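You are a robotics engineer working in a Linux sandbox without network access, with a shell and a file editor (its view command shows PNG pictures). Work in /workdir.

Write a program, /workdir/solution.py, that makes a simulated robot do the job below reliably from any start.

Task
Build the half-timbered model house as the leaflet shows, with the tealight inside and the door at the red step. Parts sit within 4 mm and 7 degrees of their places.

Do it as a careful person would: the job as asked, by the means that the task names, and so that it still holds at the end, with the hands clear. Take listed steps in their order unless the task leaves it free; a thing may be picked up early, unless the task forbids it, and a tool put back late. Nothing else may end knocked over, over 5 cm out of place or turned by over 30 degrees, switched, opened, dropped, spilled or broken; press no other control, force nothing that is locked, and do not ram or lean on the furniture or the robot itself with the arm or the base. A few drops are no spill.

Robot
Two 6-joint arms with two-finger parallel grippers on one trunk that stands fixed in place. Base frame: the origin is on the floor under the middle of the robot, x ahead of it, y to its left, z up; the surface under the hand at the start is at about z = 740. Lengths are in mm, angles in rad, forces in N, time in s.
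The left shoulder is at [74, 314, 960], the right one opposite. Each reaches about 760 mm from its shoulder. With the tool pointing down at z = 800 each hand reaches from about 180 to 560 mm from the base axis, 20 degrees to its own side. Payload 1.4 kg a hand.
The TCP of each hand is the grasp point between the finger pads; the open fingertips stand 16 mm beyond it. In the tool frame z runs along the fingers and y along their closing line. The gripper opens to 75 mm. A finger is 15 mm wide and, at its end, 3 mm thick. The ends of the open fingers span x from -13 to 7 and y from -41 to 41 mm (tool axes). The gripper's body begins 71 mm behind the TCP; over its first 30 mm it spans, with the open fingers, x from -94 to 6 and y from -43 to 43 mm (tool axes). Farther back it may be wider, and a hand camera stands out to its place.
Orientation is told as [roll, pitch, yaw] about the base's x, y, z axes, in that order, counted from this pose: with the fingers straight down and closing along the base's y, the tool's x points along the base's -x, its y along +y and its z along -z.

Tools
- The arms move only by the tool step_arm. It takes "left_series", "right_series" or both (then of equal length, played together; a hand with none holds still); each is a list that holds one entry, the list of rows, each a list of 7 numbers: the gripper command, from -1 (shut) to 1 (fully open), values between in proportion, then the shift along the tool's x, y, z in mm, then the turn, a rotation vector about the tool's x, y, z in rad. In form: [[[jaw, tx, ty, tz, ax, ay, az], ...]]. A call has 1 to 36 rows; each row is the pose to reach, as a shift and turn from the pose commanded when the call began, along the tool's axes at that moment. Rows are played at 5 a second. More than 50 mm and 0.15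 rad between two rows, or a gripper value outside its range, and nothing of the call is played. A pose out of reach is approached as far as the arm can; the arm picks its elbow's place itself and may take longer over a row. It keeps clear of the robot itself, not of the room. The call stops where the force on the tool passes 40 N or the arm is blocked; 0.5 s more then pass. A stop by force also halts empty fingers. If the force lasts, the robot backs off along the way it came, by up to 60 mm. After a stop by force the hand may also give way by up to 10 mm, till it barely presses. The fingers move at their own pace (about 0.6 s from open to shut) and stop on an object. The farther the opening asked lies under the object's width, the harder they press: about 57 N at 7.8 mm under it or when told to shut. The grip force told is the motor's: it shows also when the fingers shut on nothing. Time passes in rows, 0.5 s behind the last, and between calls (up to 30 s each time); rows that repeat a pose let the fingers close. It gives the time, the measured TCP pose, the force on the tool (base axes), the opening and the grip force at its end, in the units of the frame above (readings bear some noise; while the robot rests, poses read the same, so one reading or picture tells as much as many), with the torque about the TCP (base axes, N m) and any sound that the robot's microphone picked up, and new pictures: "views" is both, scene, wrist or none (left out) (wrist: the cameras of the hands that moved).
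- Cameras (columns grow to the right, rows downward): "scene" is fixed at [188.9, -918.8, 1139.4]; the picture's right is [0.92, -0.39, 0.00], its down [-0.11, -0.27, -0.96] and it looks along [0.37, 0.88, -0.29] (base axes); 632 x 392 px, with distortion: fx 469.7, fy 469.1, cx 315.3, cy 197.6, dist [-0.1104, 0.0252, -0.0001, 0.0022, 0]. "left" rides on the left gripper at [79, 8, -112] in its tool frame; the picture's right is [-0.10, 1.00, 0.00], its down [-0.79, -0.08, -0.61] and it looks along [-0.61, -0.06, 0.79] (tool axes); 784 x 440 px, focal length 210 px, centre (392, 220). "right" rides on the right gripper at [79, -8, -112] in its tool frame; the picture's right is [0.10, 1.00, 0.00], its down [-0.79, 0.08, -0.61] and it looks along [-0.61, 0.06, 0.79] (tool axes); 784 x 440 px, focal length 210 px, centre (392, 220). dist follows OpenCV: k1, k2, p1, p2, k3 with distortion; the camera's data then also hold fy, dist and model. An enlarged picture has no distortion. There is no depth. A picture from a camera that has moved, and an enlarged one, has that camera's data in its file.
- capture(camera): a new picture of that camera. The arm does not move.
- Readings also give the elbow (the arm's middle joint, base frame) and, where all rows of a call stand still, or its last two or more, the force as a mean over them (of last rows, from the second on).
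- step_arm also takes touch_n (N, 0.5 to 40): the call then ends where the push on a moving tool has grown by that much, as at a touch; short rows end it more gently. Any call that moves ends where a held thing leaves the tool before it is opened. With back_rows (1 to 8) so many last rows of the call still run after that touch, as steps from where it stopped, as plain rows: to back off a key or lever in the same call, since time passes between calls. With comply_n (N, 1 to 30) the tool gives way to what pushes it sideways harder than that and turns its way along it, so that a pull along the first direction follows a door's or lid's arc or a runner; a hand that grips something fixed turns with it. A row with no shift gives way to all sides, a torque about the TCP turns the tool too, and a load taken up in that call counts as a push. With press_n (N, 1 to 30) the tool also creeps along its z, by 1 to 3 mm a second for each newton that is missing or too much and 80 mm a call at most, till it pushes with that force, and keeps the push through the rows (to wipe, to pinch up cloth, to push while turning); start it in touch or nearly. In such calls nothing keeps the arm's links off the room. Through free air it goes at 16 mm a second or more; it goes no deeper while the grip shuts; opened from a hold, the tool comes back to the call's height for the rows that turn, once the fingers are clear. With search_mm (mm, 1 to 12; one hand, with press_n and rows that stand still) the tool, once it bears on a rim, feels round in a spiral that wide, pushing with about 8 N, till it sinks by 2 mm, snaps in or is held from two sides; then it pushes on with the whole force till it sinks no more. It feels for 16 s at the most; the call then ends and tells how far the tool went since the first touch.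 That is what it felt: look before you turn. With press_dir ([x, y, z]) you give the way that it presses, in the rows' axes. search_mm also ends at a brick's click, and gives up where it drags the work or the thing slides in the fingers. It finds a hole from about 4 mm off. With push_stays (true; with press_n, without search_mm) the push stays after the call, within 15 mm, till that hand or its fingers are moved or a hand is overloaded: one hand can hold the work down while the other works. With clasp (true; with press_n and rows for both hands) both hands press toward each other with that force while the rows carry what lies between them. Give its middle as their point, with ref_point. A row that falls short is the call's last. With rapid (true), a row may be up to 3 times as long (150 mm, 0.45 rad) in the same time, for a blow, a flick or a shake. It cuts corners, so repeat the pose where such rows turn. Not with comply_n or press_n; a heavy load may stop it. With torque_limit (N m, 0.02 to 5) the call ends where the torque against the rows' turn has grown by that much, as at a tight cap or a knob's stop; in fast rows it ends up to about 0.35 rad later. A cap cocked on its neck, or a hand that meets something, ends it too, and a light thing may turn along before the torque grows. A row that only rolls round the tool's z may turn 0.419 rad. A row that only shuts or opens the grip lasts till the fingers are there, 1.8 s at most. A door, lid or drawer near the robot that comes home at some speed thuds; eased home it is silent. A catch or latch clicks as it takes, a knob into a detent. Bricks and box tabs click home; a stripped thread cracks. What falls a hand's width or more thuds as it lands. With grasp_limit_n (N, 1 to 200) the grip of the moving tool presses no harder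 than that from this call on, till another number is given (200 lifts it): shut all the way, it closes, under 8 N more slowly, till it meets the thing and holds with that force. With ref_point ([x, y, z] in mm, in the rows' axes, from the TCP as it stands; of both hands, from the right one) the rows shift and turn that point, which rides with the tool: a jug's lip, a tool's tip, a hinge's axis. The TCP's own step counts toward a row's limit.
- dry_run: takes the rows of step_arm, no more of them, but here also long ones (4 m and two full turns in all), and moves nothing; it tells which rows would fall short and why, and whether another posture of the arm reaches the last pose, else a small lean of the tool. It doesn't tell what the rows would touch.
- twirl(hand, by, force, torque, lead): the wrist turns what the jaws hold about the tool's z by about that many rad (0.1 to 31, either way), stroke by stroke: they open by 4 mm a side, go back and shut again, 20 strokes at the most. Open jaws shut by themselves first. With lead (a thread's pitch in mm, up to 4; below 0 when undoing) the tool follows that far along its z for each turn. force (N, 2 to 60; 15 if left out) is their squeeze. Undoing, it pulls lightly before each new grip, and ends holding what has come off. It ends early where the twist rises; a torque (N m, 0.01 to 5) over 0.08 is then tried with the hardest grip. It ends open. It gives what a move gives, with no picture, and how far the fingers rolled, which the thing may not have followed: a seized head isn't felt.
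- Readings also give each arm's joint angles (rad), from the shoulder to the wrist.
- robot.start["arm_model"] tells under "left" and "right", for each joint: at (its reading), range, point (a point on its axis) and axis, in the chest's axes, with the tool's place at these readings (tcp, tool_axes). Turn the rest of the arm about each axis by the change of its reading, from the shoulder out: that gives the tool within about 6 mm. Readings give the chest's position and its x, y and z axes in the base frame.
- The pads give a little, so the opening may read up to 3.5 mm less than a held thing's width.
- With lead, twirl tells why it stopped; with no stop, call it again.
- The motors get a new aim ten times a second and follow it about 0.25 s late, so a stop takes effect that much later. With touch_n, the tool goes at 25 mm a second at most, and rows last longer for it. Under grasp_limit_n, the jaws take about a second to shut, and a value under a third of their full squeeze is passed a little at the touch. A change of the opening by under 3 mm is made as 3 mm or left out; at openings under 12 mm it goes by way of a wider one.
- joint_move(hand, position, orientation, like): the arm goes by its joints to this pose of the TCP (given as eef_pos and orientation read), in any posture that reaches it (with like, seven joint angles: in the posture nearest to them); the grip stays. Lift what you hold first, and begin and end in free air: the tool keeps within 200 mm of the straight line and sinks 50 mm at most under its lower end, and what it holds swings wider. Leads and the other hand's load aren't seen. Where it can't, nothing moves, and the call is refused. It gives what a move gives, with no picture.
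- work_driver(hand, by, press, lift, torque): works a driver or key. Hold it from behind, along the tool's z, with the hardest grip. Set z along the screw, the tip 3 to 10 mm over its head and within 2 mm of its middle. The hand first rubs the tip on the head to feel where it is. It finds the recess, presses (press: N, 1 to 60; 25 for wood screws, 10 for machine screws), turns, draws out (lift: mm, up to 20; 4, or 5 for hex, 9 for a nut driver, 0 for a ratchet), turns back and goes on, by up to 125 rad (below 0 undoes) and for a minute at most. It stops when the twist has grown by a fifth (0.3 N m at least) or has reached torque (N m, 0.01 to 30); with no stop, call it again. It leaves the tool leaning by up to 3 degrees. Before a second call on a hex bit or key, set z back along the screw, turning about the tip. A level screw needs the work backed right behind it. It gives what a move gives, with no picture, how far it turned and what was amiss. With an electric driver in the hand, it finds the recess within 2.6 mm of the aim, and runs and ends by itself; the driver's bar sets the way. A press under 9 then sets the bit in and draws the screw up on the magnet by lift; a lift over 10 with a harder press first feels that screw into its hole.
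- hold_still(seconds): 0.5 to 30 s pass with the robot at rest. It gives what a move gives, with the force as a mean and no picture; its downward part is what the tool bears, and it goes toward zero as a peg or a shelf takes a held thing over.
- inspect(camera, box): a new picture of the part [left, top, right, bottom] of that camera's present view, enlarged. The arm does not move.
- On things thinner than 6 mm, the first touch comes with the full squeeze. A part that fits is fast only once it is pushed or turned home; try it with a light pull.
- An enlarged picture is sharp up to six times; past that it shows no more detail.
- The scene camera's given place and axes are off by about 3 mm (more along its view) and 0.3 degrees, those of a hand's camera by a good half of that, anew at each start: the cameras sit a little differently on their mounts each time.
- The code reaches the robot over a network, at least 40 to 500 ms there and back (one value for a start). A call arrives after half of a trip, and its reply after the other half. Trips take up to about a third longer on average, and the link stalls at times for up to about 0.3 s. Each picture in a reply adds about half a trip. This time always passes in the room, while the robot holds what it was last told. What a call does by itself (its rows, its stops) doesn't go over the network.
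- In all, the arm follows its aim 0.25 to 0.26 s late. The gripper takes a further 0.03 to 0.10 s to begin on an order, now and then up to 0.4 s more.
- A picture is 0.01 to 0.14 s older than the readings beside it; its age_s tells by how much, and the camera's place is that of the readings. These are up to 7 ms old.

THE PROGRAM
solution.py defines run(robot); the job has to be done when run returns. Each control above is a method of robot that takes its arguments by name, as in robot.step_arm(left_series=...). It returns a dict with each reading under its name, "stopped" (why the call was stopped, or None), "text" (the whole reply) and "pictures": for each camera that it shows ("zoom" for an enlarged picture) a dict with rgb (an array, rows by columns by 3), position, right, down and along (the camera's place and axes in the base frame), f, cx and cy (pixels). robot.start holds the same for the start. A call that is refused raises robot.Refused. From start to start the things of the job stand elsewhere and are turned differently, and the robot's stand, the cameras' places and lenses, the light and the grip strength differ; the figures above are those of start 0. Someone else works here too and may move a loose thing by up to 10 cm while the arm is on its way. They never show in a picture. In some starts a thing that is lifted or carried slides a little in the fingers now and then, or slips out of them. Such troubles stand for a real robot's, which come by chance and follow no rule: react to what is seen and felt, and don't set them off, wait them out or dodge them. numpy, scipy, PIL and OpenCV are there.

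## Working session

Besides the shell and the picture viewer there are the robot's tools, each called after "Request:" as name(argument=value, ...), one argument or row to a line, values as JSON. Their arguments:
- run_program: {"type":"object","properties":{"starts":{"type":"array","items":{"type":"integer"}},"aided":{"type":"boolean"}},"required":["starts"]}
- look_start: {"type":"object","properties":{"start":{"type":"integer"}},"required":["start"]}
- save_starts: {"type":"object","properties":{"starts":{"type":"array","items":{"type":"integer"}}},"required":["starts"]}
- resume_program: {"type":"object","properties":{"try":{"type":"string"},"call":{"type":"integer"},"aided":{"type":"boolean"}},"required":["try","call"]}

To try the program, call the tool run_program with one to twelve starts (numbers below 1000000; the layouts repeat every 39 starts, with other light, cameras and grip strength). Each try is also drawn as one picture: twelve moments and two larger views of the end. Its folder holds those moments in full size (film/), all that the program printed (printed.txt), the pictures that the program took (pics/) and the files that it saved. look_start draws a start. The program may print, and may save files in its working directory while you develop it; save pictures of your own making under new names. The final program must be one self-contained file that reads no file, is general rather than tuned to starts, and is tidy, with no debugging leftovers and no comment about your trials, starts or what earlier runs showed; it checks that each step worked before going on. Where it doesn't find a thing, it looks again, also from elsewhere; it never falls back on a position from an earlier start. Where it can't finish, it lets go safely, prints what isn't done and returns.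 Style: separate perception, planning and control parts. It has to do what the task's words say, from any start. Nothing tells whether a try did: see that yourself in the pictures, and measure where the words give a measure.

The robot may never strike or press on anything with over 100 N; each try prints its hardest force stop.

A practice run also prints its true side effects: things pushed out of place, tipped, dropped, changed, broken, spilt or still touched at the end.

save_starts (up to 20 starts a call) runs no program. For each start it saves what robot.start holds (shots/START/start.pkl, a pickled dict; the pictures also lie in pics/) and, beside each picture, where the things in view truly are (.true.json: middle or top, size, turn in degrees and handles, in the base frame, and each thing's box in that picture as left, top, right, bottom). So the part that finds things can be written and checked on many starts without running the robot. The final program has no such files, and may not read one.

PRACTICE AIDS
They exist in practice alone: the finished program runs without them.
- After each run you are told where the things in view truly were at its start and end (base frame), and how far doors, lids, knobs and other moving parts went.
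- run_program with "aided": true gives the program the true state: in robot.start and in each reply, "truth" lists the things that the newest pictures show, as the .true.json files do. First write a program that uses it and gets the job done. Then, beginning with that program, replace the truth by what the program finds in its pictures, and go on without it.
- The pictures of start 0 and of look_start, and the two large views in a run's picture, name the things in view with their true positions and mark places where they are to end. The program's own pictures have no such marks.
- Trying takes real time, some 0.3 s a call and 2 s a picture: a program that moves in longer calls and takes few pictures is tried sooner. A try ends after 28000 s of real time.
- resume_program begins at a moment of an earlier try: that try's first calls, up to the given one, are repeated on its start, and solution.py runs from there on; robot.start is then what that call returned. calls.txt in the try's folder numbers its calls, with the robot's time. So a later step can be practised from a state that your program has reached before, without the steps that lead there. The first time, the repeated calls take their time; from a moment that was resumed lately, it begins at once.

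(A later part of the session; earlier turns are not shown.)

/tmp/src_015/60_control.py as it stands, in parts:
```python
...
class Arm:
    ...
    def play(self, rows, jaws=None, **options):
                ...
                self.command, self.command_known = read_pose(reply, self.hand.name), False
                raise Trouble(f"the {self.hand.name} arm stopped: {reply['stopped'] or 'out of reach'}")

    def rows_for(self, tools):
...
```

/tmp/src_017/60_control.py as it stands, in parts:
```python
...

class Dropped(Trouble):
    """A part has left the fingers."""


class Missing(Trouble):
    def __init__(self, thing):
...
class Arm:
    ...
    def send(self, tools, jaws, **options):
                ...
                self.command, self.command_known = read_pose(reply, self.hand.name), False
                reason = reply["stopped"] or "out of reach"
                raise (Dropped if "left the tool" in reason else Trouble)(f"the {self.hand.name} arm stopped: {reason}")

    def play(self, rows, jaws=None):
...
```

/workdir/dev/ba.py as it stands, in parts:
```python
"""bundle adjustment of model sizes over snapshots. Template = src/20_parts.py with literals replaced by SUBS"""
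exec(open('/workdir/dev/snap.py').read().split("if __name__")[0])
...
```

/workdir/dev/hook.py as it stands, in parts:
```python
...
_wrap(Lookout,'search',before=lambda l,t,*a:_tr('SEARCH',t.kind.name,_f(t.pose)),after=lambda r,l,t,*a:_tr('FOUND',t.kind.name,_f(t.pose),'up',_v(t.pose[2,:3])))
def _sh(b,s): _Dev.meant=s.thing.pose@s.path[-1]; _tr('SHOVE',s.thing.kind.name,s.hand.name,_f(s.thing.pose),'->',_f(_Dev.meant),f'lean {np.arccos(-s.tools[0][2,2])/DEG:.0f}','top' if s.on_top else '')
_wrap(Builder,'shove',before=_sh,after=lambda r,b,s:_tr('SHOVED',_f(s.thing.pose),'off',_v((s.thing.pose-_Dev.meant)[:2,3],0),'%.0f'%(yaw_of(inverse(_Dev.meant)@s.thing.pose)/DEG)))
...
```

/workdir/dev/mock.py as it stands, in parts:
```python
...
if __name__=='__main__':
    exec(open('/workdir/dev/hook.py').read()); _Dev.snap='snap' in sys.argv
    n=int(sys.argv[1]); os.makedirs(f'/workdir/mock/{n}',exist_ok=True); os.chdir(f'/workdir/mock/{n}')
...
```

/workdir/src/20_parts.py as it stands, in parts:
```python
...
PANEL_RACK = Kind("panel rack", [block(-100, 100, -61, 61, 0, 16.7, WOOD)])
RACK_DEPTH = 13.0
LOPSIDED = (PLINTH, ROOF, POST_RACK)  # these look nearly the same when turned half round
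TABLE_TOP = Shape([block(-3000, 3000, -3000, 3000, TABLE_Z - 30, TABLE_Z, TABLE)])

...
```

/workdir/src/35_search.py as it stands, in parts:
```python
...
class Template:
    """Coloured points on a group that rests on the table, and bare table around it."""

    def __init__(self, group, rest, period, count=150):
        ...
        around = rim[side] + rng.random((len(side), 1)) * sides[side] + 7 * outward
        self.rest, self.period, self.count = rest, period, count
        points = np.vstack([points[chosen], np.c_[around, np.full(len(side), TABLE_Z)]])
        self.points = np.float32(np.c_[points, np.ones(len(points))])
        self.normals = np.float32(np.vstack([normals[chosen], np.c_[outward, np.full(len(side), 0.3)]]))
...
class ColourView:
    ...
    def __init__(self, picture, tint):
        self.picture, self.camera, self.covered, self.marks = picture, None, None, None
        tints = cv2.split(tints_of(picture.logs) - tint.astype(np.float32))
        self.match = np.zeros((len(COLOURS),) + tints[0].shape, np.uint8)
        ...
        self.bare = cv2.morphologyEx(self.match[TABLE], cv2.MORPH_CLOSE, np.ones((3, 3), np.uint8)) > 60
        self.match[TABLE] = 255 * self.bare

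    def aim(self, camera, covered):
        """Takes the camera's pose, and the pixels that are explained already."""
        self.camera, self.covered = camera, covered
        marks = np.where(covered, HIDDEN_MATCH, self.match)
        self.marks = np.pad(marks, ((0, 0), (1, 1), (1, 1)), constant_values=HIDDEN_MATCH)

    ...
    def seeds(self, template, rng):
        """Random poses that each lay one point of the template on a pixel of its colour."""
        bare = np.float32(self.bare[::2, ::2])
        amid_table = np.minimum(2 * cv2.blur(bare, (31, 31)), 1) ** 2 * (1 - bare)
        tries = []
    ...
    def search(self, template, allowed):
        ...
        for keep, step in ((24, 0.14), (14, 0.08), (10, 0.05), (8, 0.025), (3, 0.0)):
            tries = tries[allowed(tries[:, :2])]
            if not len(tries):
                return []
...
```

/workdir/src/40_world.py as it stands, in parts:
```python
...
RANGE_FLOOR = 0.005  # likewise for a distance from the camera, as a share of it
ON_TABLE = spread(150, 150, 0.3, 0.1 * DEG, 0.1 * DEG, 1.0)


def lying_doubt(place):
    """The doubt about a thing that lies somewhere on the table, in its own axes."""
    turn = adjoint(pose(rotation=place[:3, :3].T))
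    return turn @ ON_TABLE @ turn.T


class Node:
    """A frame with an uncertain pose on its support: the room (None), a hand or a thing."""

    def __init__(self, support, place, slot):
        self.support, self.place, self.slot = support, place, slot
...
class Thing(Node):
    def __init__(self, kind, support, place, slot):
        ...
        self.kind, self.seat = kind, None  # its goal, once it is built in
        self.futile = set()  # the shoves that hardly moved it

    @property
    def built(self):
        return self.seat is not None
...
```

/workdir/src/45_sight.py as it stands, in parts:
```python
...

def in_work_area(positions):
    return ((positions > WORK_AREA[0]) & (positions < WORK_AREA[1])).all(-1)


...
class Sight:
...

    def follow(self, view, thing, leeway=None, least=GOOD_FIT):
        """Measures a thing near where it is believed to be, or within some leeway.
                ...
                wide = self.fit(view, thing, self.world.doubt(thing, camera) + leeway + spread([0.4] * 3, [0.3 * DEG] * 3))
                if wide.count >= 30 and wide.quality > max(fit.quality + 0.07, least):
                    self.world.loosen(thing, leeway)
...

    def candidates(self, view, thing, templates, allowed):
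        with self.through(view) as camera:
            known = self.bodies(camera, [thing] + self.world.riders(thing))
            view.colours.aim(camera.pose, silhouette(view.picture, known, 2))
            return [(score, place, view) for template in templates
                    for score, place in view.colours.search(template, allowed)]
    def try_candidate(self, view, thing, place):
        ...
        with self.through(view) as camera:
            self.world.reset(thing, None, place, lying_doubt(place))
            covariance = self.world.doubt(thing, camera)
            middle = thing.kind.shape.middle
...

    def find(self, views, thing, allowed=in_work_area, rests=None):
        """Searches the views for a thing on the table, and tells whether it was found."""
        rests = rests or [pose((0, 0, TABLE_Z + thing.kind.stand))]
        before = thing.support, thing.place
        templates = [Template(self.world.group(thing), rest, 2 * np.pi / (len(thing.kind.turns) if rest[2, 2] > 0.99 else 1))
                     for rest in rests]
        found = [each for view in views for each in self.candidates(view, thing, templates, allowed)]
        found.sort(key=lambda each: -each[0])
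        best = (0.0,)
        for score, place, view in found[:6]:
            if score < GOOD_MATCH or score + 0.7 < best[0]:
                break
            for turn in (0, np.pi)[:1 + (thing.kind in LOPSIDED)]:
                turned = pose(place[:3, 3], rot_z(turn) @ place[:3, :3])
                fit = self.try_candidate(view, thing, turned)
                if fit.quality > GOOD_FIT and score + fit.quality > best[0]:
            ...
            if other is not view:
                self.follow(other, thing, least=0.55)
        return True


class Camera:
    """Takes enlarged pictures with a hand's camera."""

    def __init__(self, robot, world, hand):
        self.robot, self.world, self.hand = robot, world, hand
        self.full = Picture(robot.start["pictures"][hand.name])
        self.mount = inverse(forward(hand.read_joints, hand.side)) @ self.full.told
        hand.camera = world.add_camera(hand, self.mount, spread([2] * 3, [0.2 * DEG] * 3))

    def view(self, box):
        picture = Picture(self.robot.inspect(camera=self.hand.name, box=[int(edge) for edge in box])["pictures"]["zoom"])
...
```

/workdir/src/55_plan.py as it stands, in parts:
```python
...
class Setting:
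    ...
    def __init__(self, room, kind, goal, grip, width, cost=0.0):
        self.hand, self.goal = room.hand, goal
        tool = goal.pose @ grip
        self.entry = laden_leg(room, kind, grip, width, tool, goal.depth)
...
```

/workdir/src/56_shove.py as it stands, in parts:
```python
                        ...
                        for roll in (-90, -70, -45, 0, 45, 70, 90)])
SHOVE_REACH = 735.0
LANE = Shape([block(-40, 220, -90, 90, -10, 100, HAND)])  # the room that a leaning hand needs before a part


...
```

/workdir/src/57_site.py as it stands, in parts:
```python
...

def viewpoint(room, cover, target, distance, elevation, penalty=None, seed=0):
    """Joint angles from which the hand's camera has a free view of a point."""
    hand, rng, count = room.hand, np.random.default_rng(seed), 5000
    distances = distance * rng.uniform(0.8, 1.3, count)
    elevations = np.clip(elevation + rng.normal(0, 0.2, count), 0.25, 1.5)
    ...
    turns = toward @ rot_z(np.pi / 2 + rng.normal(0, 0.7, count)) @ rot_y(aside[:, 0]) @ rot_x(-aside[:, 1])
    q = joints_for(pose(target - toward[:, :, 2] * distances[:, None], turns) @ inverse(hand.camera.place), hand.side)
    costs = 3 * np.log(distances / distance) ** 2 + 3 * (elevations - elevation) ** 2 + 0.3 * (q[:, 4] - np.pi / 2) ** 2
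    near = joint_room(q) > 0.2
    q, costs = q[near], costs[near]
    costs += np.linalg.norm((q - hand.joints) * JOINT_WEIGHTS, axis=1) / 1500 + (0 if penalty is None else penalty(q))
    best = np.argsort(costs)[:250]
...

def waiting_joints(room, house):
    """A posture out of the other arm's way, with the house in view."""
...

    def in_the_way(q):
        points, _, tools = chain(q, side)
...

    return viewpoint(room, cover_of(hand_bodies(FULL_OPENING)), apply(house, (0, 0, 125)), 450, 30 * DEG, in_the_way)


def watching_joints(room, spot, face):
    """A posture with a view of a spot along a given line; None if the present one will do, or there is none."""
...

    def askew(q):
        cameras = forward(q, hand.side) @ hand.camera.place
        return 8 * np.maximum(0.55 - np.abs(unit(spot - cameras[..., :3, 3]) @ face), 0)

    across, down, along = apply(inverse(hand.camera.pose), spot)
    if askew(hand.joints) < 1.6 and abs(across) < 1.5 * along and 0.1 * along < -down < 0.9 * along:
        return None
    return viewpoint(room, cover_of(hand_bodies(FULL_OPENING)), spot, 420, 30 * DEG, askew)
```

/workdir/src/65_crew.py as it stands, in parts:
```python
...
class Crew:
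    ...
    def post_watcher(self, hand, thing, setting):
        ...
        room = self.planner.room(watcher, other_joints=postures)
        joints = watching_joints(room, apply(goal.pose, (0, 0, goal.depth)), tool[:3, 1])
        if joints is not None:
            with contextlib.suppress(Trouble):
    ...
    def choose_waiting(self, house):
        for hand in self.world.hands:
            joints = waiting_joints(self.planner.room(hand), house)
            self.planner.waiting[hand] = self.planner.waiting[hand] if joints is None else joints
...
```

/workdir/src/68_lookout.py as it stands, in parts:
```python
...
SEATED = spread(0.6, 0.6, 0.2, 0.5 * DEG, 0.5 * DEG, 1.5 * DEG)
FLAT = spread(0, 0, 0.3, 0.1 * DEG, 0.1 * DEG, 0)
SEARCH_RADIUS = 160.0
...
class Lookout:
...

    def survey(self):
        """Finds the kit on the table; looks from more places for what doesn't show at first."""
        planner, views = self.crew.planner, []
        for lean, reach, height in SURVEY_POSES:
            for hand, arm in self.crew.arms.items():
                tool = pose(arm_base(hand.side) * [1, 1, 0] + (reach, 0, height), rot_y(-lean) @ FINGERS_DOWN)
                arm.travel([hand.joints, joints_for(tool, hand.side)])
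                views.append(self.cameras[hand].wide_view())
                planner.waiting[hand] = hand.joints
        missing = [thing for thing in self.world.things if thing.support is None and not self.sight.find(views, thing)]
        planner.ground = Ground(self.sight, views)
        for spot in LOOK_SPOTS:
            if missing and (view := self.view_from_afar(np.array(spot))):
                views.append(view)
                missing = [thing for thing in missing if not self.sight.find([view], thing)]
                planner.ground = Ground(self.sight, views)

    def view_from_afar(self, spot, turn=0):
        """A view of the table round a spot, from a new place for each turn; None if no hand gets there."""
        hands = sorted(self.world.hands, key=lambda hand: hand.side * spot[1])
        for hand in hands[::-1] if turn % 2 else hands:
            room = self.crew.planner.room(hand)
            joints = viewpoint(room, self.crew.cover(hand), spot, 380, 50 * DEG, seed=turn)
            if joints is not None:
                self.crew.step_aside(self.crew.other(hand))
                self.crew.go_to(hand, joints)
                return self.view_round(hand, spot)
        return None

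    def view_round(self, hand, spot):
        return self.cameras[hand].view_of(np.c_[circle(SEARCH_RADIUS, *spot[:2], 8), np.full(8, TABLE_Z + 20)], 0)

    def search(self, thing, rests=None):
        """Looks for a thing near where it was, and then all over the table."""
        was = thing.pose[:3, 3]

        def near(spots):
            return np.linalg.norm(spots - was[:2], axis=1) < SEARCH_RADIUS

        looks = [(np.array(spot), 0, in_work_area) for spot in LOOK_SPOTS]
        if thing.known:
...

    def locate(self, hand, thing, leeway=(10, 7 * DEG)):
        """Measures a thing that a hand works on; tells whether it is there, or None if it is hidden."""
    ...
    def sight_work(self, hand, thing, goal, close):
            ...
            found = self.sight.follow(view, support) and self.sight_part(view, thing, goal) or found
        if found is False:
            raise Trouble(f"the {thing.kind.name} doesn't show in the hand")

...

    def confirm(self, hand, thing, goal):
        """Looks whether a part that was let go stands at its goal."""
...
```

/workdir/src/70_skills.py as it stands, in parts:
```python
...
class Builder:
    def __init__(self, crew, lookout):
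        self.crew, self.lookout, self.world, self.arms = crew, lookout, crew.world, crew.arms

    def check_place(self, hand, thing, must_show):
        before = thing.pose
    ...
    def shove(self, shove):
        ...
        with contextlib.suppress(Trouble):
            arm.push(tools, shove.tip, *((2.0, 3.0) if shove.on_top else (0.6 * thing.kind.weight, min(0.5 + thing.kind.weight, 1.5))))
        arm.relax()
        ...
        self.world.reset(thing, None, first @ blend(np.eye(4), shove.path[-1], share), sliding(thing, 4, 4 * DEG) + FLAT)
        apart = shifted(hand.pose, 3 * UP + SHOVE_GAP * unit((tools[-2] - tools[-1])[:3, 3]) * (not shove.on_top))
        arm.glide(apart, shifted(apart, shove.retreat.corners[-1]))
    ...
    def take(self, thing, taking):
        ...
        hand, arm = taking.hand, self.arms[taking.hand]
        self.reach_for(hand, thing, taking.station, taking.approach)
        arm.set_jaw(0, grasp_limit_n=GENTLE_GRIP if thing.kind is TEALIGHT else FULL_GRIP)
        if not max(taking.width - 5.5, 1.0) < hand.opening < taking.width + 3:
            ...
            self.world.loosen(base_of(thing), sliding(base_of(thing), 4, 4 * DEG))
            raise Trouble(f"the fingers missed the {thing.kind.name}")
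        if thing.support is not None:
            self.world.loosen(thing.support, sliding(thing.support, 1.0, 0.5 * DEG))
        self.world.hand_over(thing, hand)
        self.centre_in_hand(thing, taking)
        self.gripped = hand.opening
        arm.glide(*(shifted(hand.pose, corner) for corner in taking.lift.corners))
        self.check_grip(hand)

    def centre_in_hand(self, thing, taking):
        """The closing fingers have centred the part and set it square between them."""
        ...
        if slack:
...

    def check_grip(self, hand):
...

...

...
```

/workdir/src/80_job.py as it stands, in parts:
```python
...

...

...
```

```bash
cd /workdir && python3 - <<'E'
exec(open('dev/ed.py').read())
edit('src/35_search.py',
 ('''    """Coloured points on a group that rests on the table, and bare table around it."""''','''    """Coloured points on a group that rests on a floor, and bare floor around it."""'''),
 ('''        self.rest, self.period, self.count = rest, period, count
        points = np.vstack([points[chosen], np.c_[around, np.full(len(side), TABLE_Z)]])
''','''        self.rest, self.period, self.count, self.floor = rest, period, count, apply(rest, group.corners)[:, 2].min()
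        points = np.vstack([points[chosen], np.c_[around, np.full(len(side), self.floor)]])
'''),
 ('''        self.picture, self.camera, self.covered, self.marks = picture, None, None, None
''','''        self.picture, self.camera, self.covered, self.clear, self.marks = picture, None, None, None, None
'''),
 ('''        self.match[TABLE] = 255 * self.bare

    def aim(self, camera, covered):
        """Takes the camera's pose, and the pixels that are explained already."""
        self.camera, self.covered = camera, covered
        marks = np.where(covered, HIDDEN_MATCH, self.match)
''','''
    def aim(self, camera, covered, boards):
        """Takes the camera's pose, the pixels that are explained already, and those of boards that a part may lie on."""
        self.camera, self.covered = camera, covered
        self.clear = self.bare | boards & (np.maximum(self.match[WOOD], self.match[STONE]) > 90)
        self.match[TABLE] = 255 * self.clear
        marks = np.where(covered, HIDDEN_MATCH, self.match)
'''),
 ('''        bare = np.float32(self.bare[::2, ::2])
''','''        bare = np.float32(self.clear[::2, ::2])
'''),
 ('''            tries = tries[allowed(tries[:, :2])]
''','''            tries = tries[allowed(np.c_[tries[:, :2], np.full(len(tries), template.floor)])]
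'''))
edit('src/40_world.py',
 ('''ON_TABLE = spread(150, 150, 0.3, 0.1 * DEG, 0.1 * DEG, 1.0)


def lying_doubt(place):
    """The doubt about a thing that lies somewhere on the table, in its own axes."""
    turn = adjoint(pose(rotation=place[:3, :3].T))
    return turn @ ON_TABLE @ turn.T
''','''ON_TABLE = spread(150, 150, 0.3, 0.1 * DEG, 0.1 * DEG, 1.0)
FALLEN = spread(150, 150, 2.5, 5 * DEG, 5 * DEG, 1.0)


def stands_on_table(kind, place):
    return place[2, 2] > 0.999 and abs(place[2, 3] - TABLE_Z - kind.stand) < 2


def lying_doubt(kind, place):
    """The doubt about a thing that lies somewhere, in its own axes."""
    axes = adjoint(pose(kind.shape.middle, place[:3, :3].T))
    return axes @ (ON_TABLE if stands_on_table(kind, place) else FALLEN) @ axes.T
'''),
 ('''        self.futile = set()  # the shoves that hardly moved it
''','''        self.futile = set()  # the shoves that hardly moved it
        self.haunts = []  # the seats that it was last taken from and bound for
        self.fumbles = 0  # the tries to set it down since it was taken
'''))
edit('src/45_sight.py',
 ('''def in_work_area(positions):
    return ((positions > WORK_AREA[0]) & (positions < WORK_AREA[1])).all(-1)
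''','''def in_work_area(points):
    return ((points[:, :2] > WORK_AREA[0]) & (points[:, :2] < WORK_AREA[1])).all(-1)
'''),
 ('''    def follow(self, view, thing, leeway=None, least=GOOD_FIT):''','''    def follow(self, view, thing, leeway=None, least=GOOD_FIT, margin=0.07):'''),
 ('max(fit.quality + 0.07, least)','max(fit.quality + margin, least)'),
 ('''    def candidates(self, view, thing, templates, allowed):
        with self.through(view) as camera:
            known = self.bodies(camera, [thing] + self.world.riders(thing))
            view.colours.aim(camera.pose, silhouette(view.picture, known, 2))
''','''    def candidates(self, view, thing, templates, allowed, boards):
        with self.through(view) as camera:
            known = self.bodies(camera, [thing] + self.world.riders(thing) + boards)
            floors = [(board.kind.shape, inverse(camera.pose) @ board.pose) for board in boards]
            view.colours.aim(camera.pose, silhouette(view.picture, known, 2), silhouette(view.picture, floors, 2))
'''),
 ('''            self.world.reset(thing, None, place, lying_doubt(place))
            covariance''','''            self.world.reset(thing, None, place, lying_doubt(thing.kind, place))
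            covariance'''),
 ('''    def find(self, views, thing, allowed=in_work_area, rests=None):
        """Searches the views for a thing on the table, and tells whether it was found."""
        rests = rests or [pose((0, 0, TABLE_Z + thing.kind.stand))]
        before = thing.support, thing.place
        templates = [Template(self.world.group(thing), rest, 2 * np.pi / (len(thing.kind.turns) if rest[2, 2] > 0.99 else 1))
                     for rest in rests]
        found = [each for view in views for each in self.candidates(view, thing, templates, allowed)]
        found.sort(key=lambda each: -each[0])
        best = (0.0,)
        for score, place, view in found[:6]:
''','''    def find(self, views, thing, allowed=in_work_area, boards=()):
        """Searches the views for a thing on the table, and tells whether it was found.

        With boards, it may also have fallen over, or onto one of them.
        """
        kind, before = thing.kind, (thing.support, thing.place)
        floors = {TABLE_Z} | {TABLE_Z + BOARD_TOPS[board.kind] for board in boards}
        templates = [Template(self.world.group(thing), kind.lying(turn, floor), 2 * np.pi / (len(kind.turns) if turn[2, 2] > 0.99 else 1))
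                     for turn in [np.eye(3), *(kind.falls if boards else ())] for floor in sorted(floors)]
        found = [each for view in views for each in self.candidates(view, thing, templates, allowed, list(boards))]
        found.sort(key=lambda each: -each[0])
        best = (0.0,)
        for score, place, view in found[:5 + len(templates)]:
'''),
 ('''            for turn in (0, np.pi)[:1 + (thing.kind in LOPSIDED)]:
                turned = pose(place[:3, 3], rot_z(turn) @ place[:3, :3])
''','''            for turn in (0, np.pi)[:1 + (kind in LOPSIDED)]:
                turned = place @ pose(rotation=rot_z(turn))
'''),
 ('''            self.world.reset(thing, None, place, lying_doubt(place))
            self.world.absorb_fit''','''            self.world.reset(thing, None, place, lying_doubt(kind, place))
            self.world.absorb_fit'''),
 ('''                self.follow(other, thing, least=0.55)
        return True
''','''                self.follow(other, thing, least=0.55)
        return True

    def pick_turn(self, views, thing, turns):
        """Turns a thing about its own z to where it explains the most edges."""
        place, merits = thing.place, np.zeros(len(turns))
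        for (number, turn), view in itertools.product(enumerate(turns), views):
            thing.place = place @ pose(rotation=rot_z(turn))
            with self.through(view):
                edges = self.fit(view, thing, spread([0.8] * 3, [1 * DEG] * 3)).edges
            merits[number] += 0 if edges is None else edges.pitch * (edges.found - 0.3).sum() / view.picture.f
        self.world.reset(thing, thing.support, place @ pose(rotation=rot_z(turns[merits.argmax()])), spread([1.5] * 3, [2 * DEG] * 3))
        return merits
'''))
edit('src/20_parts.py',('''RACK_DEPTH = 13.0
''','''RACK_DEPTH = 13.0
BOARD_TOPS = {POST_RACK: 16.7, PANEL_RACK: 16.7, PLINTH: BOARD_Z}
'''))
swap('src/68_lookout.py','    def survey(self):','    def locate(self','''    def survey(self):
        """Finds the kit on the table; looks from more places for what doesn't show at first."""
        planner, views = self.crew.planner, []
        for lean, reach, height in SURVEY_POSES:
            for hand, arm in self.crew.arms.items():
                tool = pose(arm_base(hand.side) * [1, 1, 0] + (reach, 0, height), rot_y(-lean) @ FINGERS_DOWN)
                with contextlib.suppress(Trouble):
                    arm.travel([hand.joints, joints_for(tool, hand.side)])
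                views.append(self.cameras[hand].wide_view())
                planner.waiting[hand] = hand.joints
        missing = [thing for thing in self.world.things if thing.support is None and not self.sight.find(views, thing)]
        planner.ground = Ground(self.sight, views)
        for spot in LOOK_SPOTS:
            if missing and (view := self.view_from_elsewhere(np.array(spot))):
                views.append(view)
                missing = [thing for thing in missing if not self.sight.find([view], thing)]
                planner.ground = Ground(self.sight, views)

    def view_from_elsewhere(self, spot, distance=380.0, radius=SEARCH_RADIUS):
        """A view of the table round a spot, from a new place each time; None if no hand gets there."""
        for hand in sorted(self.world.hands, key=lambda hand: hand.side * spot[1] + self.crew.rng.normal(0, 80)):
            last = unit(hand.camera.pose[:3, 3] - spot)
            joints = viewpoint(self.crew.planner.room(hand), self.crew.cover(hand), spot, distance, 55 * DEG, self.crew.rng,
                               lambda q, cameras: 12 * np.maximum(unit(cameras - spot) @ last - 0.8, 0))
            with contextlib.suppress(Trouble):
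                if joints is not None:
                    self.crew.step_aside(self.crew.other(hand))
                    self.crew.go_to(hand, joints)
                    return self.view_round(hand, spot, radius)
        return None

    def view_round(self, hand, spot, radius=SEARCH_RADIUS):
        return self.cameras[hand].view_of(np.c_[circle(radius, *spot[:2], 8), np.full(8, TABLE_Z + 30)], 0)

    def looks(self, spot):
        """Views round a spot, if there is one, and then of the whole table; each with the distance to search within."""
        if spot is not None:
            yield [self.view_round(hand, spot) for hand in self.world.hands], SEARCH_RADIUS
        for each, radius in [(spot, SEARCH_RADIUS)] * 3 * (spot is not None) + [(np.array(each), np.inf) for each in LOOK_SPOTS]:
            if view := self.view_from_elsewhere(each):
                yield [view], radius

    def search(self, thing):
        """Looks for a thing in the seats that it may have dropped into, near where it was, and then everywhere."""
        spot = np.r_[apply(thing.pose, thing.kind.shape.middle)[:2], TABLE_Z] if thing.known else None
        boards = [each for each in self.world.things if each.kind in BOARD_TOPS and each.known and thing.kind.holds]
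        floors = Room(None, np.full(MAP_SIZE, TABLE_Z), [Body(board.kind.hull, board.pose) for board in boards]).heights
        thing.seat = None
        if thing.kind.holds:
            self.world.reset(thing, None, UNSEEN, ON_TABLE)
        for views, radius in self.looks(spot):
            for goal in thing.haunts:
                if self.shows_at(views, thing, goal, 0.55):
                    return self.accept(thing, goal)
                self.world.reset(thing, None, UNSEEN, ON_TABLE)

            def allowed(points):
                near = spot is None or np.linalg.norm(points[:, :2] - spot[:2], axis=1) < radius
                return near & in_work_area(points) & (np.abs(look_up(floors, points) - points[:, 2]) < 5)

            if self.sight.find(views, thing, allowed, boards):
                return self.look_closer(thing)
        return self.world.reset(thing, None, UNSEEN, ON_TABLE)

    def look_closer(self, thing):
        """Measures a part that has fallen from near by, from two sides."""
        if stands_on_table(thing.kind, thing.pose) and thing.kind.stand < 10:
            return
        views = []
        for _ in range(2):
            if view := self.view_from_elsewhere(apply(thing.pose, thing.kind.shape.middle), 240, 80):
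                views.append(view)
                self.sight.follow(view, thing, spread([4] * 3, [6 * DEG] * 3))
        if thing.kind.stand > 10:
            self.sight.pick_turn(views, thing, np.arange(4 // len(thing.kind.turns)) * np.pi / 2)

''')
swap('src/68_lookout.py','    def confirm(self',None,'''    def shows_at(self, views, thing, goal, least=GOOD_FIT):
        """Takes a part to stand at a goal, and tells whether the views show it there or close by."""
        support = goal.support
        self.world.reset(thing, support, inverse(support.pose) @ self.world.seat_pose(thing.kind, goal), SEATED)
        return any([self.sight.follow(view, support, sliding(support, 8, 5 * DEG)) is not False
                    and self.sight.follow(view, thing, ASTRAY, least, 0.1) for view in views])

    @staticmethod
    def accept(thing, goal):
        distance, angle = offset_between(thing.kind, thing.pose, goal.pose)
        if distance > 3.5 or angle > 6 * DEG:
            raise Trouble(f"the {thing.kind.name} stands {distance:.1f} mm and {angle / DEG:.0f} degrees off")
        thing.seat = goal if goal.final else None

    def confirm(self, hand, thing, goal):
        """Looks whether a part that was let go stands at its goal."""
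        points = np.vstack([corners_of(thing), corners_of(goal.support)])
        views = [self.cameras[each].view_of(points) for each in [hand, self.crew.other(hand)][:1 + goal.final]]
        if not self.shows_at(views, thing, goal):
            raise Missing(thing)
        self.accept(thing, goal)
''')
edit('src/68_lookout.py',('''FLAT = spread(''','''ASTRAY = spread([3] * 3, [5 * DEG] * 3)
FLAT = spread('''),
 ('''        if found is False:
            raise Trouble''','''        if found is False and support is not None:
            raise Trouble'''))
edit('src/57_site.py',
 ('''def viewpoint(room, cover, target, distance, elevation, penalty=None, seed=0):
    """Joint angles from which the hand's camera has a free view of a point."""
    hand, rng, count = room.hand, np.random.default_rng(seed), 5000
''','''def viewpoint(room, cover, target, distance, elevation, rng, penalty):
    """Joint angles from which the hand's camera has a view of a point; the penalty judges joints and camera places."""
    hand, count = room.hand, 5000
'''),
 ('''    q = joints_for(pose(target - toward[:, :, 2] * distances[:, None], turns) @ inverse(hand.camera.place), hand.side)
''','''    cameras = target - toward[:, :, 2] * distances[:, None]
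    q = joints_for(pose(cameras, turns) @ inverse(hand.camera.place), hand.side)
'''),
 ('''/ 1500 + (0 if penalty is None else penalty(q))''','''/ 1500 + penalty(q, cameras[near])'''),
 ('''def waiting_joints(room, house):''','''def waiting_joints(room, house, rng):'''),
 ('''    def in_the_way(q):''','''    def in_the_way(q, _):'''),
 ('''450, 30 * DEG, in_the_way)''','''450, 30 * DEG, rng, in_the_way)'''),
 ('''def watching_joints(room, spot, face):''','''def watching_joints(room, spot, face, rng):'''),
 ('''    def askew(q):
        cameras = forward(q, hand.side) @ hand.camera.place
        return 8 * np.maximum(0.55 - np.abs(unit(spot - cameras[..., :3, 3]) @ face), 0)
''','''    def askew(_, cameras):
        return 8 * np.maximum(0.55 - np.abs(unit(spot - cameras) @ face), 0)
'''),
 ('''askew(hand.joints) < 1.6''','''askew(None, hand.camera.pose[:3, 3]) < 1.6'''),
 ('''420, 30 * DEG, askew)''','''420, 30 * DEG, rng, askew)'''))
edit('src/65_crew.py',('tool[:3, 1])\n','tool[:3, 1], self.rng)\n'),('self.planner.room(hand), house)','self.planner.room(hand), house, np.random.default_rng(0))'))
edit('src/55_plan.py',('''        self.hand, self.goal = room.hand, goal
''','''        self.hand, self.goal, self.grip = room.hand, goal, grip
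'''))
edit('src/70_skills.py',
 ('''*((2.0, 3.0) if shove.on_top else (0.6 * thing.kind.weight, min(0.5 + thing.kind.weight, 1.5))))''','''0.6 * thing.kind.weight, min(0.6 * thing.kind.weight, 1.5))'''),
 (''' * (not shove.on_top))''',''')'''),
 ('''        if thing.support is not None:
            self.world.loosen(thing.support, sliding(thing.support, 1.0, 0.5 * DEG))
''','''        thing.haunts, thing.fumbles = [], 0
        if thing.support is not None:
            thing.haunts.append(Goal(thing.support, thing.place, guided_depth(thing)))
            self.world.loosen(thing.support, sliding(thing.support, 1.0, 0.5 * DEG))
'''),
 ('''        arm.glide(*(shifted(hand.pose, corner) for corner in taking.lift.corners))
        self.check_grip(hand)
''','''        lift = [shifted(hand.pose, corner) for corner in taking.lift.corners]
        with self.crew.way_out(hand, lift[-1]):
            arm.glide(*lift)
        self.check_grip(hand)
'''),
 ('''        hand, goal, arm = setting.hand, setting.goal, self.arms[setting.hand]
        self.crew.step_aside''','''        hand, goal, arm = setting.hand, setting.goal, self.arms[setting.hand]
        thing.haunts, thing.fumbles = [goal] * (goal.support is not None) + thing.haunts[-1:], thing.fumbles + 1
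        self.crew.step_aside'''),
 ('''        self.check_grip(hand)
        self.lookout.sight_work(hand, thing, goal, False)
''','''        self.check_grip(hand)
        if goal.final:
            self.crew.post_watcher(hand, thing, setting)
        self.lookout.sight_work(hand, thing, goal, False)
        if np.any(np.greater(gap(inverse(thing.place), setting.grip), (9, 7 * DEG))):
            raise Trouble(f"the {thing.kind.name} has shifted in the fingers")
'''),
 ('''            self.lookout.confirm(hand, thing, goal)
            thing.seat = goal if goal.final else None
''','''            self.lookout.confirm(hand, thing, goal)
'''))
swap('src/80_job.py','MOST_SITE_STEPS = 16','class Job:','''MOST_SITE_STEPS = 16
MOST_STEPS, MOST_SETBACKS = 30, 10  # for one part


''')
swap('src/80_job.py','    def attempt(self','def run(robot)','''    def attempt(self, step, *arguments):
        """Does a step; after trouble, finds out where things are."""
        lost = None
        try:
            return step(*arguments)
        except Trouble as trouble:
            print(f"Setback: {trouble}.")
            self.setbacks += 1
            if isinstance(trouble, Missing):
                lost = trouble.thing
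        for hand in self.world.hands:
            if self.crew.held(hand) and not self.builder.has_grip(hand):
                lost = self.crew.held(hand)
        return lost and self.attempt(self.lookout.search, lost)

    def carry_out(self, move):
        if isinstance(move, Shove):
            self.builder.shove(move)
        else:
            self.builder.take(move.thing, move.taking)
            self.builder.set_down(move.thing, move.setting)

    def put_away(self, goals=()):
        """Sets down a part that is still in a hand: at one of the goals, or else on a rest. Tells whether there was one."""
        for hand in self.world.hands:
            if thing := self.crew.held(hand):
                standing = self.planner.standing()
                choices = [[each for kind, goal in goals if kind is thing.kind for each in goal.variants(kind)],
                           self.planner.rests_for(thing, standing), self.planner.table_rests(thing.kind, standing)]
                settings = (self.planner.setting_for(hand, thing, each) for each in choices[np.clip(thing.fumbles - 2, 0, 2):])
                if not (setting := next(filter(None, settings), None)):
                    raise Trouble(f"there is no way to set the {thing.kind.name} down")
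                self.builder.set_down(thing, setting)
                return True
        return False

    def bring_plinth_nearer(self):
        """Does the next move toward a site where the arms reach the whole house; tells whether it is there."""
        if not self.plinth.known:
            raise Missing(self.plinth)
        if self.put_away():
            return False
        move, site = plan_site(self.planner, self.plinth)
        self.crew.choose_waiting(site)
        if move:
            self.carry_out(move)
        return move is None

    def advance(self, kind, goals):
        """Does the next move toward having a part of this kind built in."""
        if self.put_away([(kind, goal) for goal in goals]):
            return
        things = [thing for thing in self.world.things if thing.kind is kind and not thing.built]
        for thing in [self.plinth] + things:
            if not thing.known:
                raise Missing(base_of(thing))
        if not (move := plan_move(self.planner, things, goals)):
            raise Trouble(f"there is no way to build the {kind.name} in")
        self.carry_out(move)

    def build(self):
        for _ in range(MOST_SITE_STEPS):
            if self.attempt(self.bring_plinth_nearer):
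                break
        steps, least = 0, np.inf
        while left := self.open_goals():
            if len(left) < least:
                steps, self.setbacks, least = 0, 0, len(left)
            if steps >= MOST_STEPS or self.setbacks >= MOST_SETBACKS:
                break
            kind, steps = left[0][0], steps + 1
            self.attempt(self.advance, kind, [goal for each, goal in left if each is kind])

    def finish(self):
        for _ in range(4):
            self.attempt(self.put_away)
        for hand in self.world.hands:
            self.attempt(self.crew.step_aside, hand)
        left = self.open_goals()
        print("Not built in: " + ", ".join(kind.name for kind, _ in left) + "." if left else "The house is built.")


''')
edit('src/80_job.py',('''    job.bring_plinth_near()
''',''),('''        self.plinth = self.world.things[0]
''','''        self.plinth, self.setbacks = self.world.things[0], 0
'''))
edit('src/70_skills.py',('''    def check_grip(self, hand):
        if hand.opening < max(self.gripped - 5.0, 1.0):
            raise Dropped(''','''    def has_grip(self, hand):
        return hand.opening > max(self.gripped - 5.0, 1.0)

    def check_grip(self, hand):
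        if not self.has_grip(hand):
            raise Dropped('''))
open('src/56_shove.py','a').write('''

def plan_move(planner, things, goals):
    """The next move toward having one of some like parts at one of the goals; None if there is none."""
    transfer = planner.next_transfer(things, goals)
    if transfer:
        return transfer.taking.cost > AWKWARD and plan_fetch(planner, transfer.thing) or transfer
    moves = (plan(planner, thing) for plan in (plan_fetch, plan_unblocking) for thing in things)
    return next(filter(None, moves), None)
''')
edit('src/56_shove.py',('SHOVE_REACH = 735.0\n','SHOVE_REACH = 735.0\nAWKWARD = 7.0  # a taking that costs more is worth a shove first\n'))
E
grep -n "left the tool\|leaves the tool" -r runs/017_start35/trace.txt; python3 - <<'E'
import pickle
c=pickle.load(open('/workdir/runs/017_start35/calls.pkl','rb'))
for x in c:
    if 116<=x['n']<=120: print(x['n'],x['name'],{k:x['reply'].get(k) for k in('stopped','left_width','right_width','left_grasp_force','time_s')})
E
```

```text
237: 206.6 c118 STOPPED stopped in row 6 (left hand): the held thing left the tool; the commanded pose is now the measured one
239: 206.6 c118 PRINT Setback: the left arm stopped: stopped in row 6 (left hand): the held thing left the tool; the commanded pose is now the measured one.
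116 step_arm {'stopped': None, 'left_width': 19.2, 'right_width': 74.9, 'left_grasp_force': 55.8, 'time_s': 203.2}
117 step_arm {'stopped': None, 'left_width': 19.2, 'right_width': 74.9, 'left_grasp_force': 55.7, 'time_s': 204.8}
118 step_arm {'stopped': 'stopped in row 6 (left hand): the held thing left the tool; the commanded pose is now the measured one', 'left_width': 0.0, 'right_width': 74.9, 'left_grasp_force': 43.7, 'time_s': 206.6}
119 inspect {'stopped': None, 'left_width': None, 'right_width': None, 'left_grasp_force': None, 'time_s': None}
120 inspect {'stopped': None, 'left_width': None, 'right_width': None, 'left_grasp_force': None, 'time_s': None}
```

```bash
cd /workdir && python3 - <<'E'
exec(open('dev/ed.py').read())
edit('src/60_control.py',('''class Dropped(Trouble):
    """A part has left the fingers."""


''',''),
('''                reason = reply["stopped"] or "out of reach"
                raise (Dropped if "left the tool" in reason else Trouble)(f"the {self.hand.name} arm stopped: {reason}")
''','''                raise Trouble(f"the {self.hand.name} arm stopped: {reply['stopped'] or 'out of reach'}")
'''))
edit('src/70_skills.py',('raise Dropped(','raise Trouble('),
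('return hand.opening > max(self.gripped - 5.0, 1.0)','return max(self.gripped - 5.0, 1.0) < hand.opening < self.gripped + 5.0'),
('''        self.reach_for(hand, thing, taking.station, taking.approach)
''','''        thing.haunts, thing.fumbles = [Goal(thing.support, thing.place, guided_depth(thing))] * (thing.support is not None), 0
        self.reach_for(hand, thing, taking.station, taking.approach)
'''),
('''            raise Trouble(f"the fingers missed the {thing.kind.name}")
        thing.haunts, thing.fumbles = [], 0
        if thing.support is not None:
            thing.haunts.append(Goal(thing.support, thing.place, guided_depth(thing)))
''','''            raise Missing(thing)
        if thing.support is not None:
'''),
('''        self.crew, self.lookout, self.world, self.arms = crew, lookout, crew.world, crew.arms
''','''        self.crew, self.lookout, self.world, self.arms = crew, lookout, crew.world, crew.arms
        self.gripped = 0.0  # the opening at which the fingers last met a part
'''))
edit('dev/hook.py',(",'top' if s.on_top else '')",")"))
E
cat dev/snap.py; cat dev/new.py; sed -n 1,40p dev/surv.py | cut -c1-200
```

```text
exec(open('/workdir/dev/plan.py').read().split("def lean")[0])
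def snap(run,n):
    n=min((int(f[-8:-4]) for f in glob.glob(f'/workdir/runs/{run}/snap/*.pkl')),key=lambda k:abs(k-n-.1))
    W,name,d,truth=U(open(f'/workdir/runs/{run}/snap/{n:04d}.pkl','rb')).load()
    d['rgb']=cv2.imdecode(d['rgb'],1); h=[h for h in W.hands if h.name==name][0]
    return W,h,View(Picture(d),h),truth
def wire(im,v,W,things=None,col=(0,255,255),sc=1):
    S=Sight(W); cam=v.hand.camera
    for t in things or W.things:
        e=Edges(v.picture,Group([(t.kind.shape,np.eye(4))]),inverse(cam.pose)@t.pose,S.bodies(cam,[t])+[(TABLE_TOP,inverse(cam.pose))],900)
        for p in e.pixels: cv2.circle(im,tuple(int(a) for a in np.rint(((p+.5)*sc-.5)*8)),4,col,-1,cv2.LINE_AA,3)
    return im
if __name__=='__main__':
    ims=[]; run=sys.argv[1]
    for a in sys.argv[2:]:
        raw=a.endswith('r'); n=int(a.rstrip('r')); W,h,v,tr=snap(run,n); im=show(v.picture)
        if not raw: wire(im,v,W)
        cv2.putText(im,f'{n}',(5,20),0,.7,(255,255,255),2); ims.append(im)
    tile(ims,2)
import os; os.environ['OPENBLAS_NUM_THREADS']='1'
import sys,pickle,glob,time,json
import numpy as np; np.set_printoptions(suppress=True,linewidth=180,precision=2)
for f in sorted(glob.glob('/workdir/src/*.py')): exec(compile(open(f).read(),f,'exec'))
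def show(pic,sc=1):
    im=cv2.resize(pic.rgb[...,::-1],None,fx=sc,fy=sc,interpolation=cv2.INTER_CUBIC); return (255*(im/255.)**0.7).astype(np.uint8)
def draw(im,e,sc=1):
    if e is None: return im
    for p,k in zip(e.pixels,getattr(e,'match',np.ones(len(e.pixels)))):
        cv2.circle(im,tuple(int(v) for v in np.rint(((p+.5)*sc-.5)*8)),5,(0,255,0) if k>.5 else (255,0,255),-1,cv2.LINE_AA,3)
    return im
def tile(ims,cols,out='v/m.png',sc=1):
    h=max(i.shape[0] for i in ims); w=max(i.shape[1] for i in ims)
    M=np.zeros((-(-len(ims)//cols)*h,cols*w,3),np.uint8)
    for k,i in enumerate(ims): M[k//cols*h:k//cols*h+i.shape[0],k%cols*w:k%cols*w+i.shape[1]]=i
    cv2.imwrite('/workdir/'+out,M if sc==1 else cv2.resize(M,None,fx=sc,fy=sc,interpolation=cv2.INTER_AREA))
cv2.setNumThreads(1)
exec(open('/workdir/dev/new.py').read())
def load(s,run='010'):
    L=pickle.load(open(f'/workdir/runs/{run}_start{s}/log.pkl','rb'))
    W=World(); H={n:W.add_hand(n) for n in('left','right')}; V=[]
    for l in L:
        if l['kind']!='pic' or l['tag']!='zoom': continue
        h=H[l['side']]; T=pose(l['p'],l['R']); W.take_readings(h,joints_for(T,h.side),l['w'])
        v=View(Picture(l['pic']),h); V.append(v)
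        if h.camera is None: h.camera=W.add_camera(h,inverse(T)@v.picture.told,spread([2]*3,[.2*DEG]*3))
    return W,V
def survey(W,V,verbose=False):
    S=Sight(W); out=[]
    for kind in (PLINTH,PANEL_RACK,POST_RACK,FRAME,ROOF,ROOF,GABLE,GABLE,RIDGE,CHIMNEY,TEALIGHT):
        t=W.add_thing(kind,None,pose((0,0,-5000)),ON_TABLE)
        for k,pl in RACKED.get(kind,[]): W.add_thing(k,t,pl,spread([.3]*3,[1*DEG]*3))
        t0=time.time(); ok=S.find(V,t); out.append((t,ok,time.time()-t0))
    return S,out
if __name__=='__main__':
  ims=[]; stats=[]
  for s in map(int,sys.argv[1:]):
    W,V=load(s); S,out=survey(W,V); txt=''
    for t,ok,dt in out:
        best=0
        for v in V:
            with S.through(v): f=S.fit(v,t) if ok else None
            if f and f.quality>best and f.count>40: best=f.quality
        p=t.pose; txt+=f' {t.kind.name[:6]} {p[0,3]:.0f},{p[1,3]:.0f},{yaw_of(p)/DEG:.0f} q{best:.2f}|' if ok else f' **{t.kind.name} MISSING|'
    print(s,txt,f'{sum(o[2] for o in out):.1f}s')
    row=[]
    for v in V:
        im=show(v.picture)
        with S.through(v) as cam:
            for t,ok,dt in out:
                if ok: draw(im,Edges(v.picture,W.group(t),inverse(cam.pose)@t.pose,S.bodies(cam,[t]+W.riders(t))))
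            px=np.random.default_rng(0).integers(0,[784,440],(40000,2))
            cs=[cast_scene(S.bodies(cam),v.picture.rays(px+d))[1] for d in((0,0),(1.5,0),(-1.5,0),(0,1.5),(0,-1.5))]
            k=(np.array(cs)==cs[0]).all(0)&(cs[0]>HAND)
            stats.append(np.c_[cs[0][k],tints_of(v.picture.logs[px[k,1],px[k,0]])-v.hand.tint])
        row.append(im[::-1,::-1])
    ims+=[row[2],row[3],row[0],row[1]]
```

```bash
cd /workdir && cat > /tmp/t1.py <<'E'
exec(open('/workdir/dev/snap.py').read().split("if __name__")[0])
import re,copy
for run in ['017_start18','017_start19','017_start28','017_start37','017_start16','017_start38']:
    L=open(f'/workdir/runs/{run}/trace.txt').read().split('\n')
    takes=[int(re.search(r' c(\d+)',l)[1]) for l in L if 'TAKE corner' in l][:3]
    ns=sorted(int(f[-8:-4]) for f in glob.glob(f'/workdir/runs/{run}/snap/*.pkl'))
    for n in takes:
        m=min(k for k in ns if k>n); W,h,v,tr=snap(run,m); S=Sight(W); out=[]
        rack=[t for t in W.things if t.kind is POST_RACK][0]; S.follow(v,rack,sliding(rack,10,.1))
        for t in W.riders(rack):
            if t.kind is CORNER_POST:
                p=t.place; me=S.pick_turn([v],t,np.arange(4)*np.pi/2); t.place=p; out.append((me[0]-me[1:].max()).round(2))
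        fp=[]
        for t in W.things:
            if t.built and t.kind is CORNER_POST:
                free=[pl for k,pl in RACKED[POST_RACK] if all(gap(r.place,pl)[0]>9 for r in W.riders(rack))]
                for pl in free[:1]:
                    W.reset(t,rack,pl,SEATED); a=S.fit(v,t); b=S.fit(v,t,W.doubt(t,h.camera)+ASTRAY); fp.append((round(a.quality,2),round(b.quality,2),a.count))
                break
        print(run,m,'zoom %.1f'%(v.picture.f/210),'dist %.0f'%gap(h.camera.pose,rack.pose)[0],np.array(out),'false',fp)
E
python3 /tmp/t1.py
```

```text
017_start18 96 zoom 3.0 dist 301 [ 0.15 -0.05  0.    0.04] false []
017_start18 118 zoom 3.1 dist 297 [0.01 0.02 0.  ] false [(0.05, 0.1, 342)]
017_start18 146 zoom 2.0 dist 259 [0.04 0.03] false [(0.02, 0.27, 108)]
017_start19 130 zoom 3.3 dist 272 [-0.33 -0.07 -0.14 -0.1 ] false []
017_start19 156 zoom 2.2 dist 257 [ 0.02 -0.12 -0.01] false [(0.07, 0.1, 267)]
017_start19 184 zoom 3.0 dist 294 [-0.02  0.02] false [(0.15, 0.1, 337)]
017_start28 117 zoom 2.2 dist 251 [-0.04 -0.12  0.14 -0.08] false []
017_start28 139 zoom 2.9 dist 276 [0.03 0.   0.14] false [(0.31, 0.29, 282)]
017_start28 161 zoom 1.9 dist 248 [-0.03 -0.16] false [(0.33, 0.4, 150)]
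017_start37 83 zoom 2.2 dist 254 [ 0.04 -0.08  0.2  -0.  ] false []
017_start37 105 zoom 3.0 dist 299 [0.02 0.   0.03] false [(0.03, 0.22, 296)]
017_start37 127 zoom 2.1 dist 259 [-0.15  0.14] false [(0.06, 0.27, 296)]
017_start16 66 zoom 3.0 dist 299 [0.12 0.   0.   0.02] false []
017_start16 92 zoom 2.1 dist 276 [-0.08  0.02  0.02] false [(0.04, 0.13, 257)]
017_start16 116 zoom 2.2 dist 273 [ 0.01 -0.09] false [(0.04, 0.13, 245)]
017_start38 164 zoom 2.2 dist 253 [-0.05 -0.09  0.13 -0.13] false []
017_start38 192 zoom 2.3 dist 257 [0.03 0.16 0.03] false [(0.1, 0.14, 316)]
017_start38 214 zoom 1.9 dist 251 [ 0.02 -0.11] false [(0.09, 0.35, 142)]
```

```bash
cd /workdir && grep -n "view\|TAKE\|SET" runs/017_start19/trace.txt | sed -n '/TAKE corner/,+9p' | head -12; python3 dev/snap.py 017_start19 130r 132r 137r 140r
```

```text
206: 246.4 c128 TAKE corner post left (505,402,757 y2) cost 0.2 lean 0 slack 0 grip [0.0 0.0 60.0] cpu 44
208: 252.4 c130   view left zoom 3.3
213: 255.2 c132   view left zoom 2.5
220: 261.6 c135 SET corner post (245,-68,765 y-9) cost 0.2 lean 0 
222: 266.9 c137   view left zoom 1.6
227: 266.9 c138   view right zoom 2.8
232: 271.2 c140   view left zoom 4.3
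237: 271.2 c141   view right zoom 2.8
242: 276.6 c143   view left zoom 4.4
247: 276.6 c144   view right zoom 2.8
266: 293.1 c153 TAKE corner post left (401,400,756 y2) cost 0.1 lean 0 slack 0 grip [0.0 0.0 60.0] cpu 50
268: 302.5 c156   view left zoom 2.2
```

View /workdir/v/m.png

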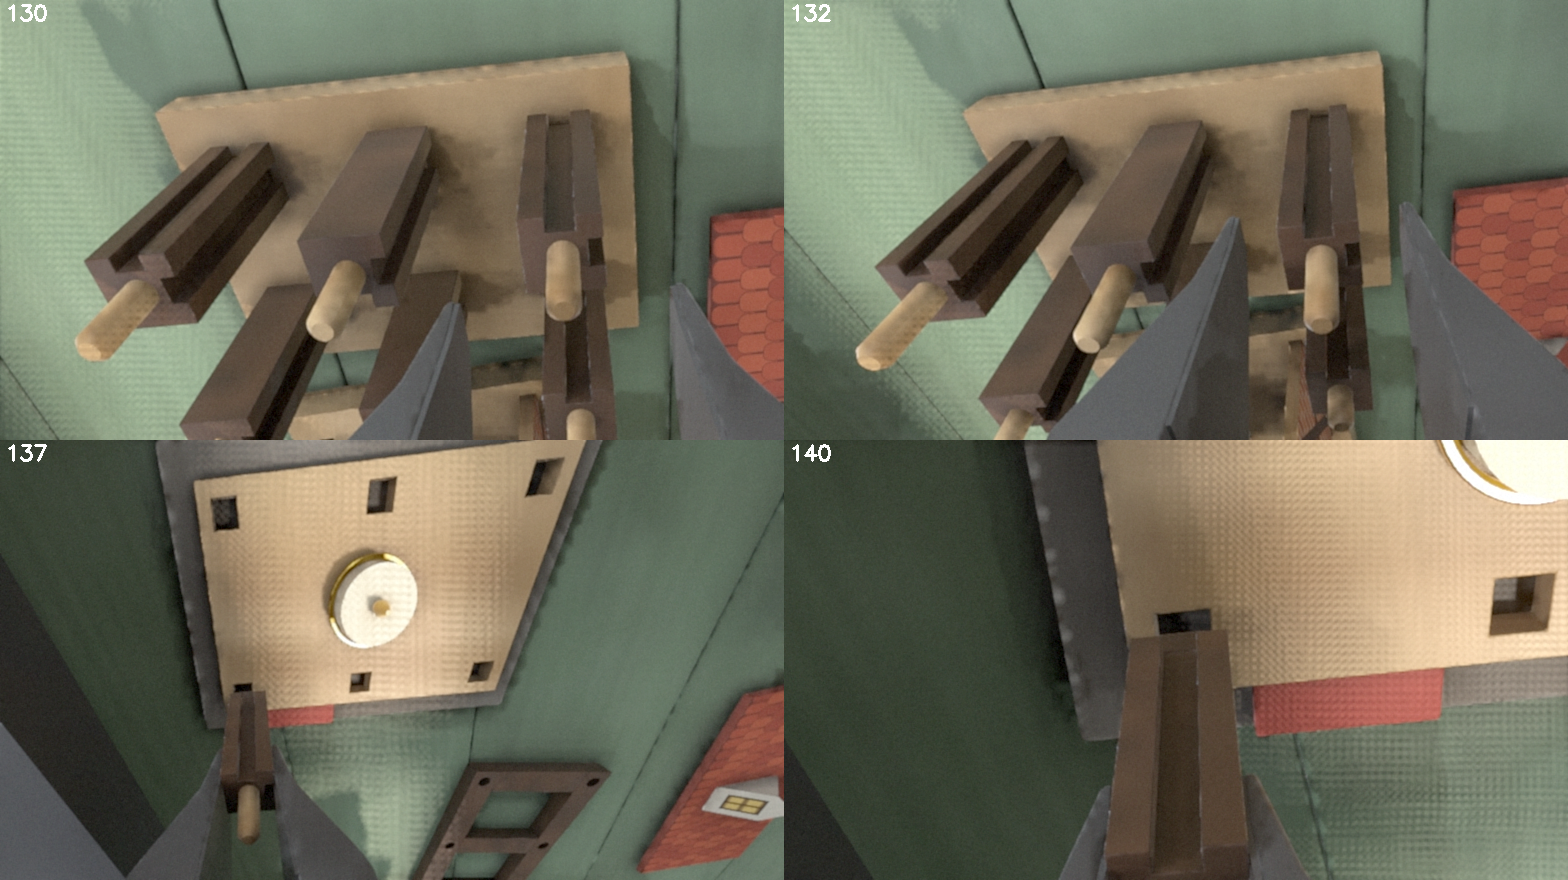

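```bash
cd /workdir && cat > /tmp/t2.py <<'E'
exec(open('/workdir/dev/snap.py').read().split("if __name__")[0])
W,h,v,tr=snap('017_start19',130); S=Sight(W)
rack=[t for t in W.things if t.kind is POST_RACK][0]; S.follow(v,rack,sliding(rack,10,.1)); ims=[]
for k in range(4):
    im=show(v.picture)
    for t in W.riders(rack):
        if t.kind is CORNER_POST:
            p=t.place; t.place=p@pose(rotation=rot_z(k*np.pi/2)); f=S.fit(v,t,spread([.8]*3,[DEG]*3)); t.place=p; e=f.edges; e.match=e.found; draw(im,e)
            cr=(e.colours[0]==e.colours[1]); print(k,f.count,'pitch %.1f'%e.pitch,'crease',cr.sum(),e.found[cr].mean().round(2),'other',e.found[~cr].mean().round(2))
    ims.append(im)
tile(ims,2)
E
python3 /tmp/t2.py
```

```text
0 652 pitch 3.1 crease 422 0.0 other 0.88
0 383 pitch 3.0 crease 227 0.0 other 0.81
0 367 pitch 3.0 crease 184 0.0 other 0.81
0 244 pitch 3.0 crease 152 0.0 other 0.92
1 448 pitch 3.0 crease 222 0.0 other 0.87
1 557 pitch 3.0 crease 389 0.0 other 0.75
1 332 pitch 3.0 crease 144 0.0 other 0.76
1 449 pitch 3.0 crease 350 0.0 other 0.88
2 347 pitch 3.0 crease 122 0.0 other 0.84
2 396 pitch 3.0 crease 227 0.0 other 0.71
2 256 pitch 3.0 crease 75 0.0 other 0.78
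2 295 pitch 3.0 crease 180 0.0 other 0.73
3 455 pitch 3.0 crease 226 0.0 other 0.86
3 309 pitch 3.0 crease 151 0.0 other 0.76
3 255 pitch 3.0 crease 78 0.0 other 0.83
3 168 pitch 3.0 crease 75 0.0 other 0.92
```

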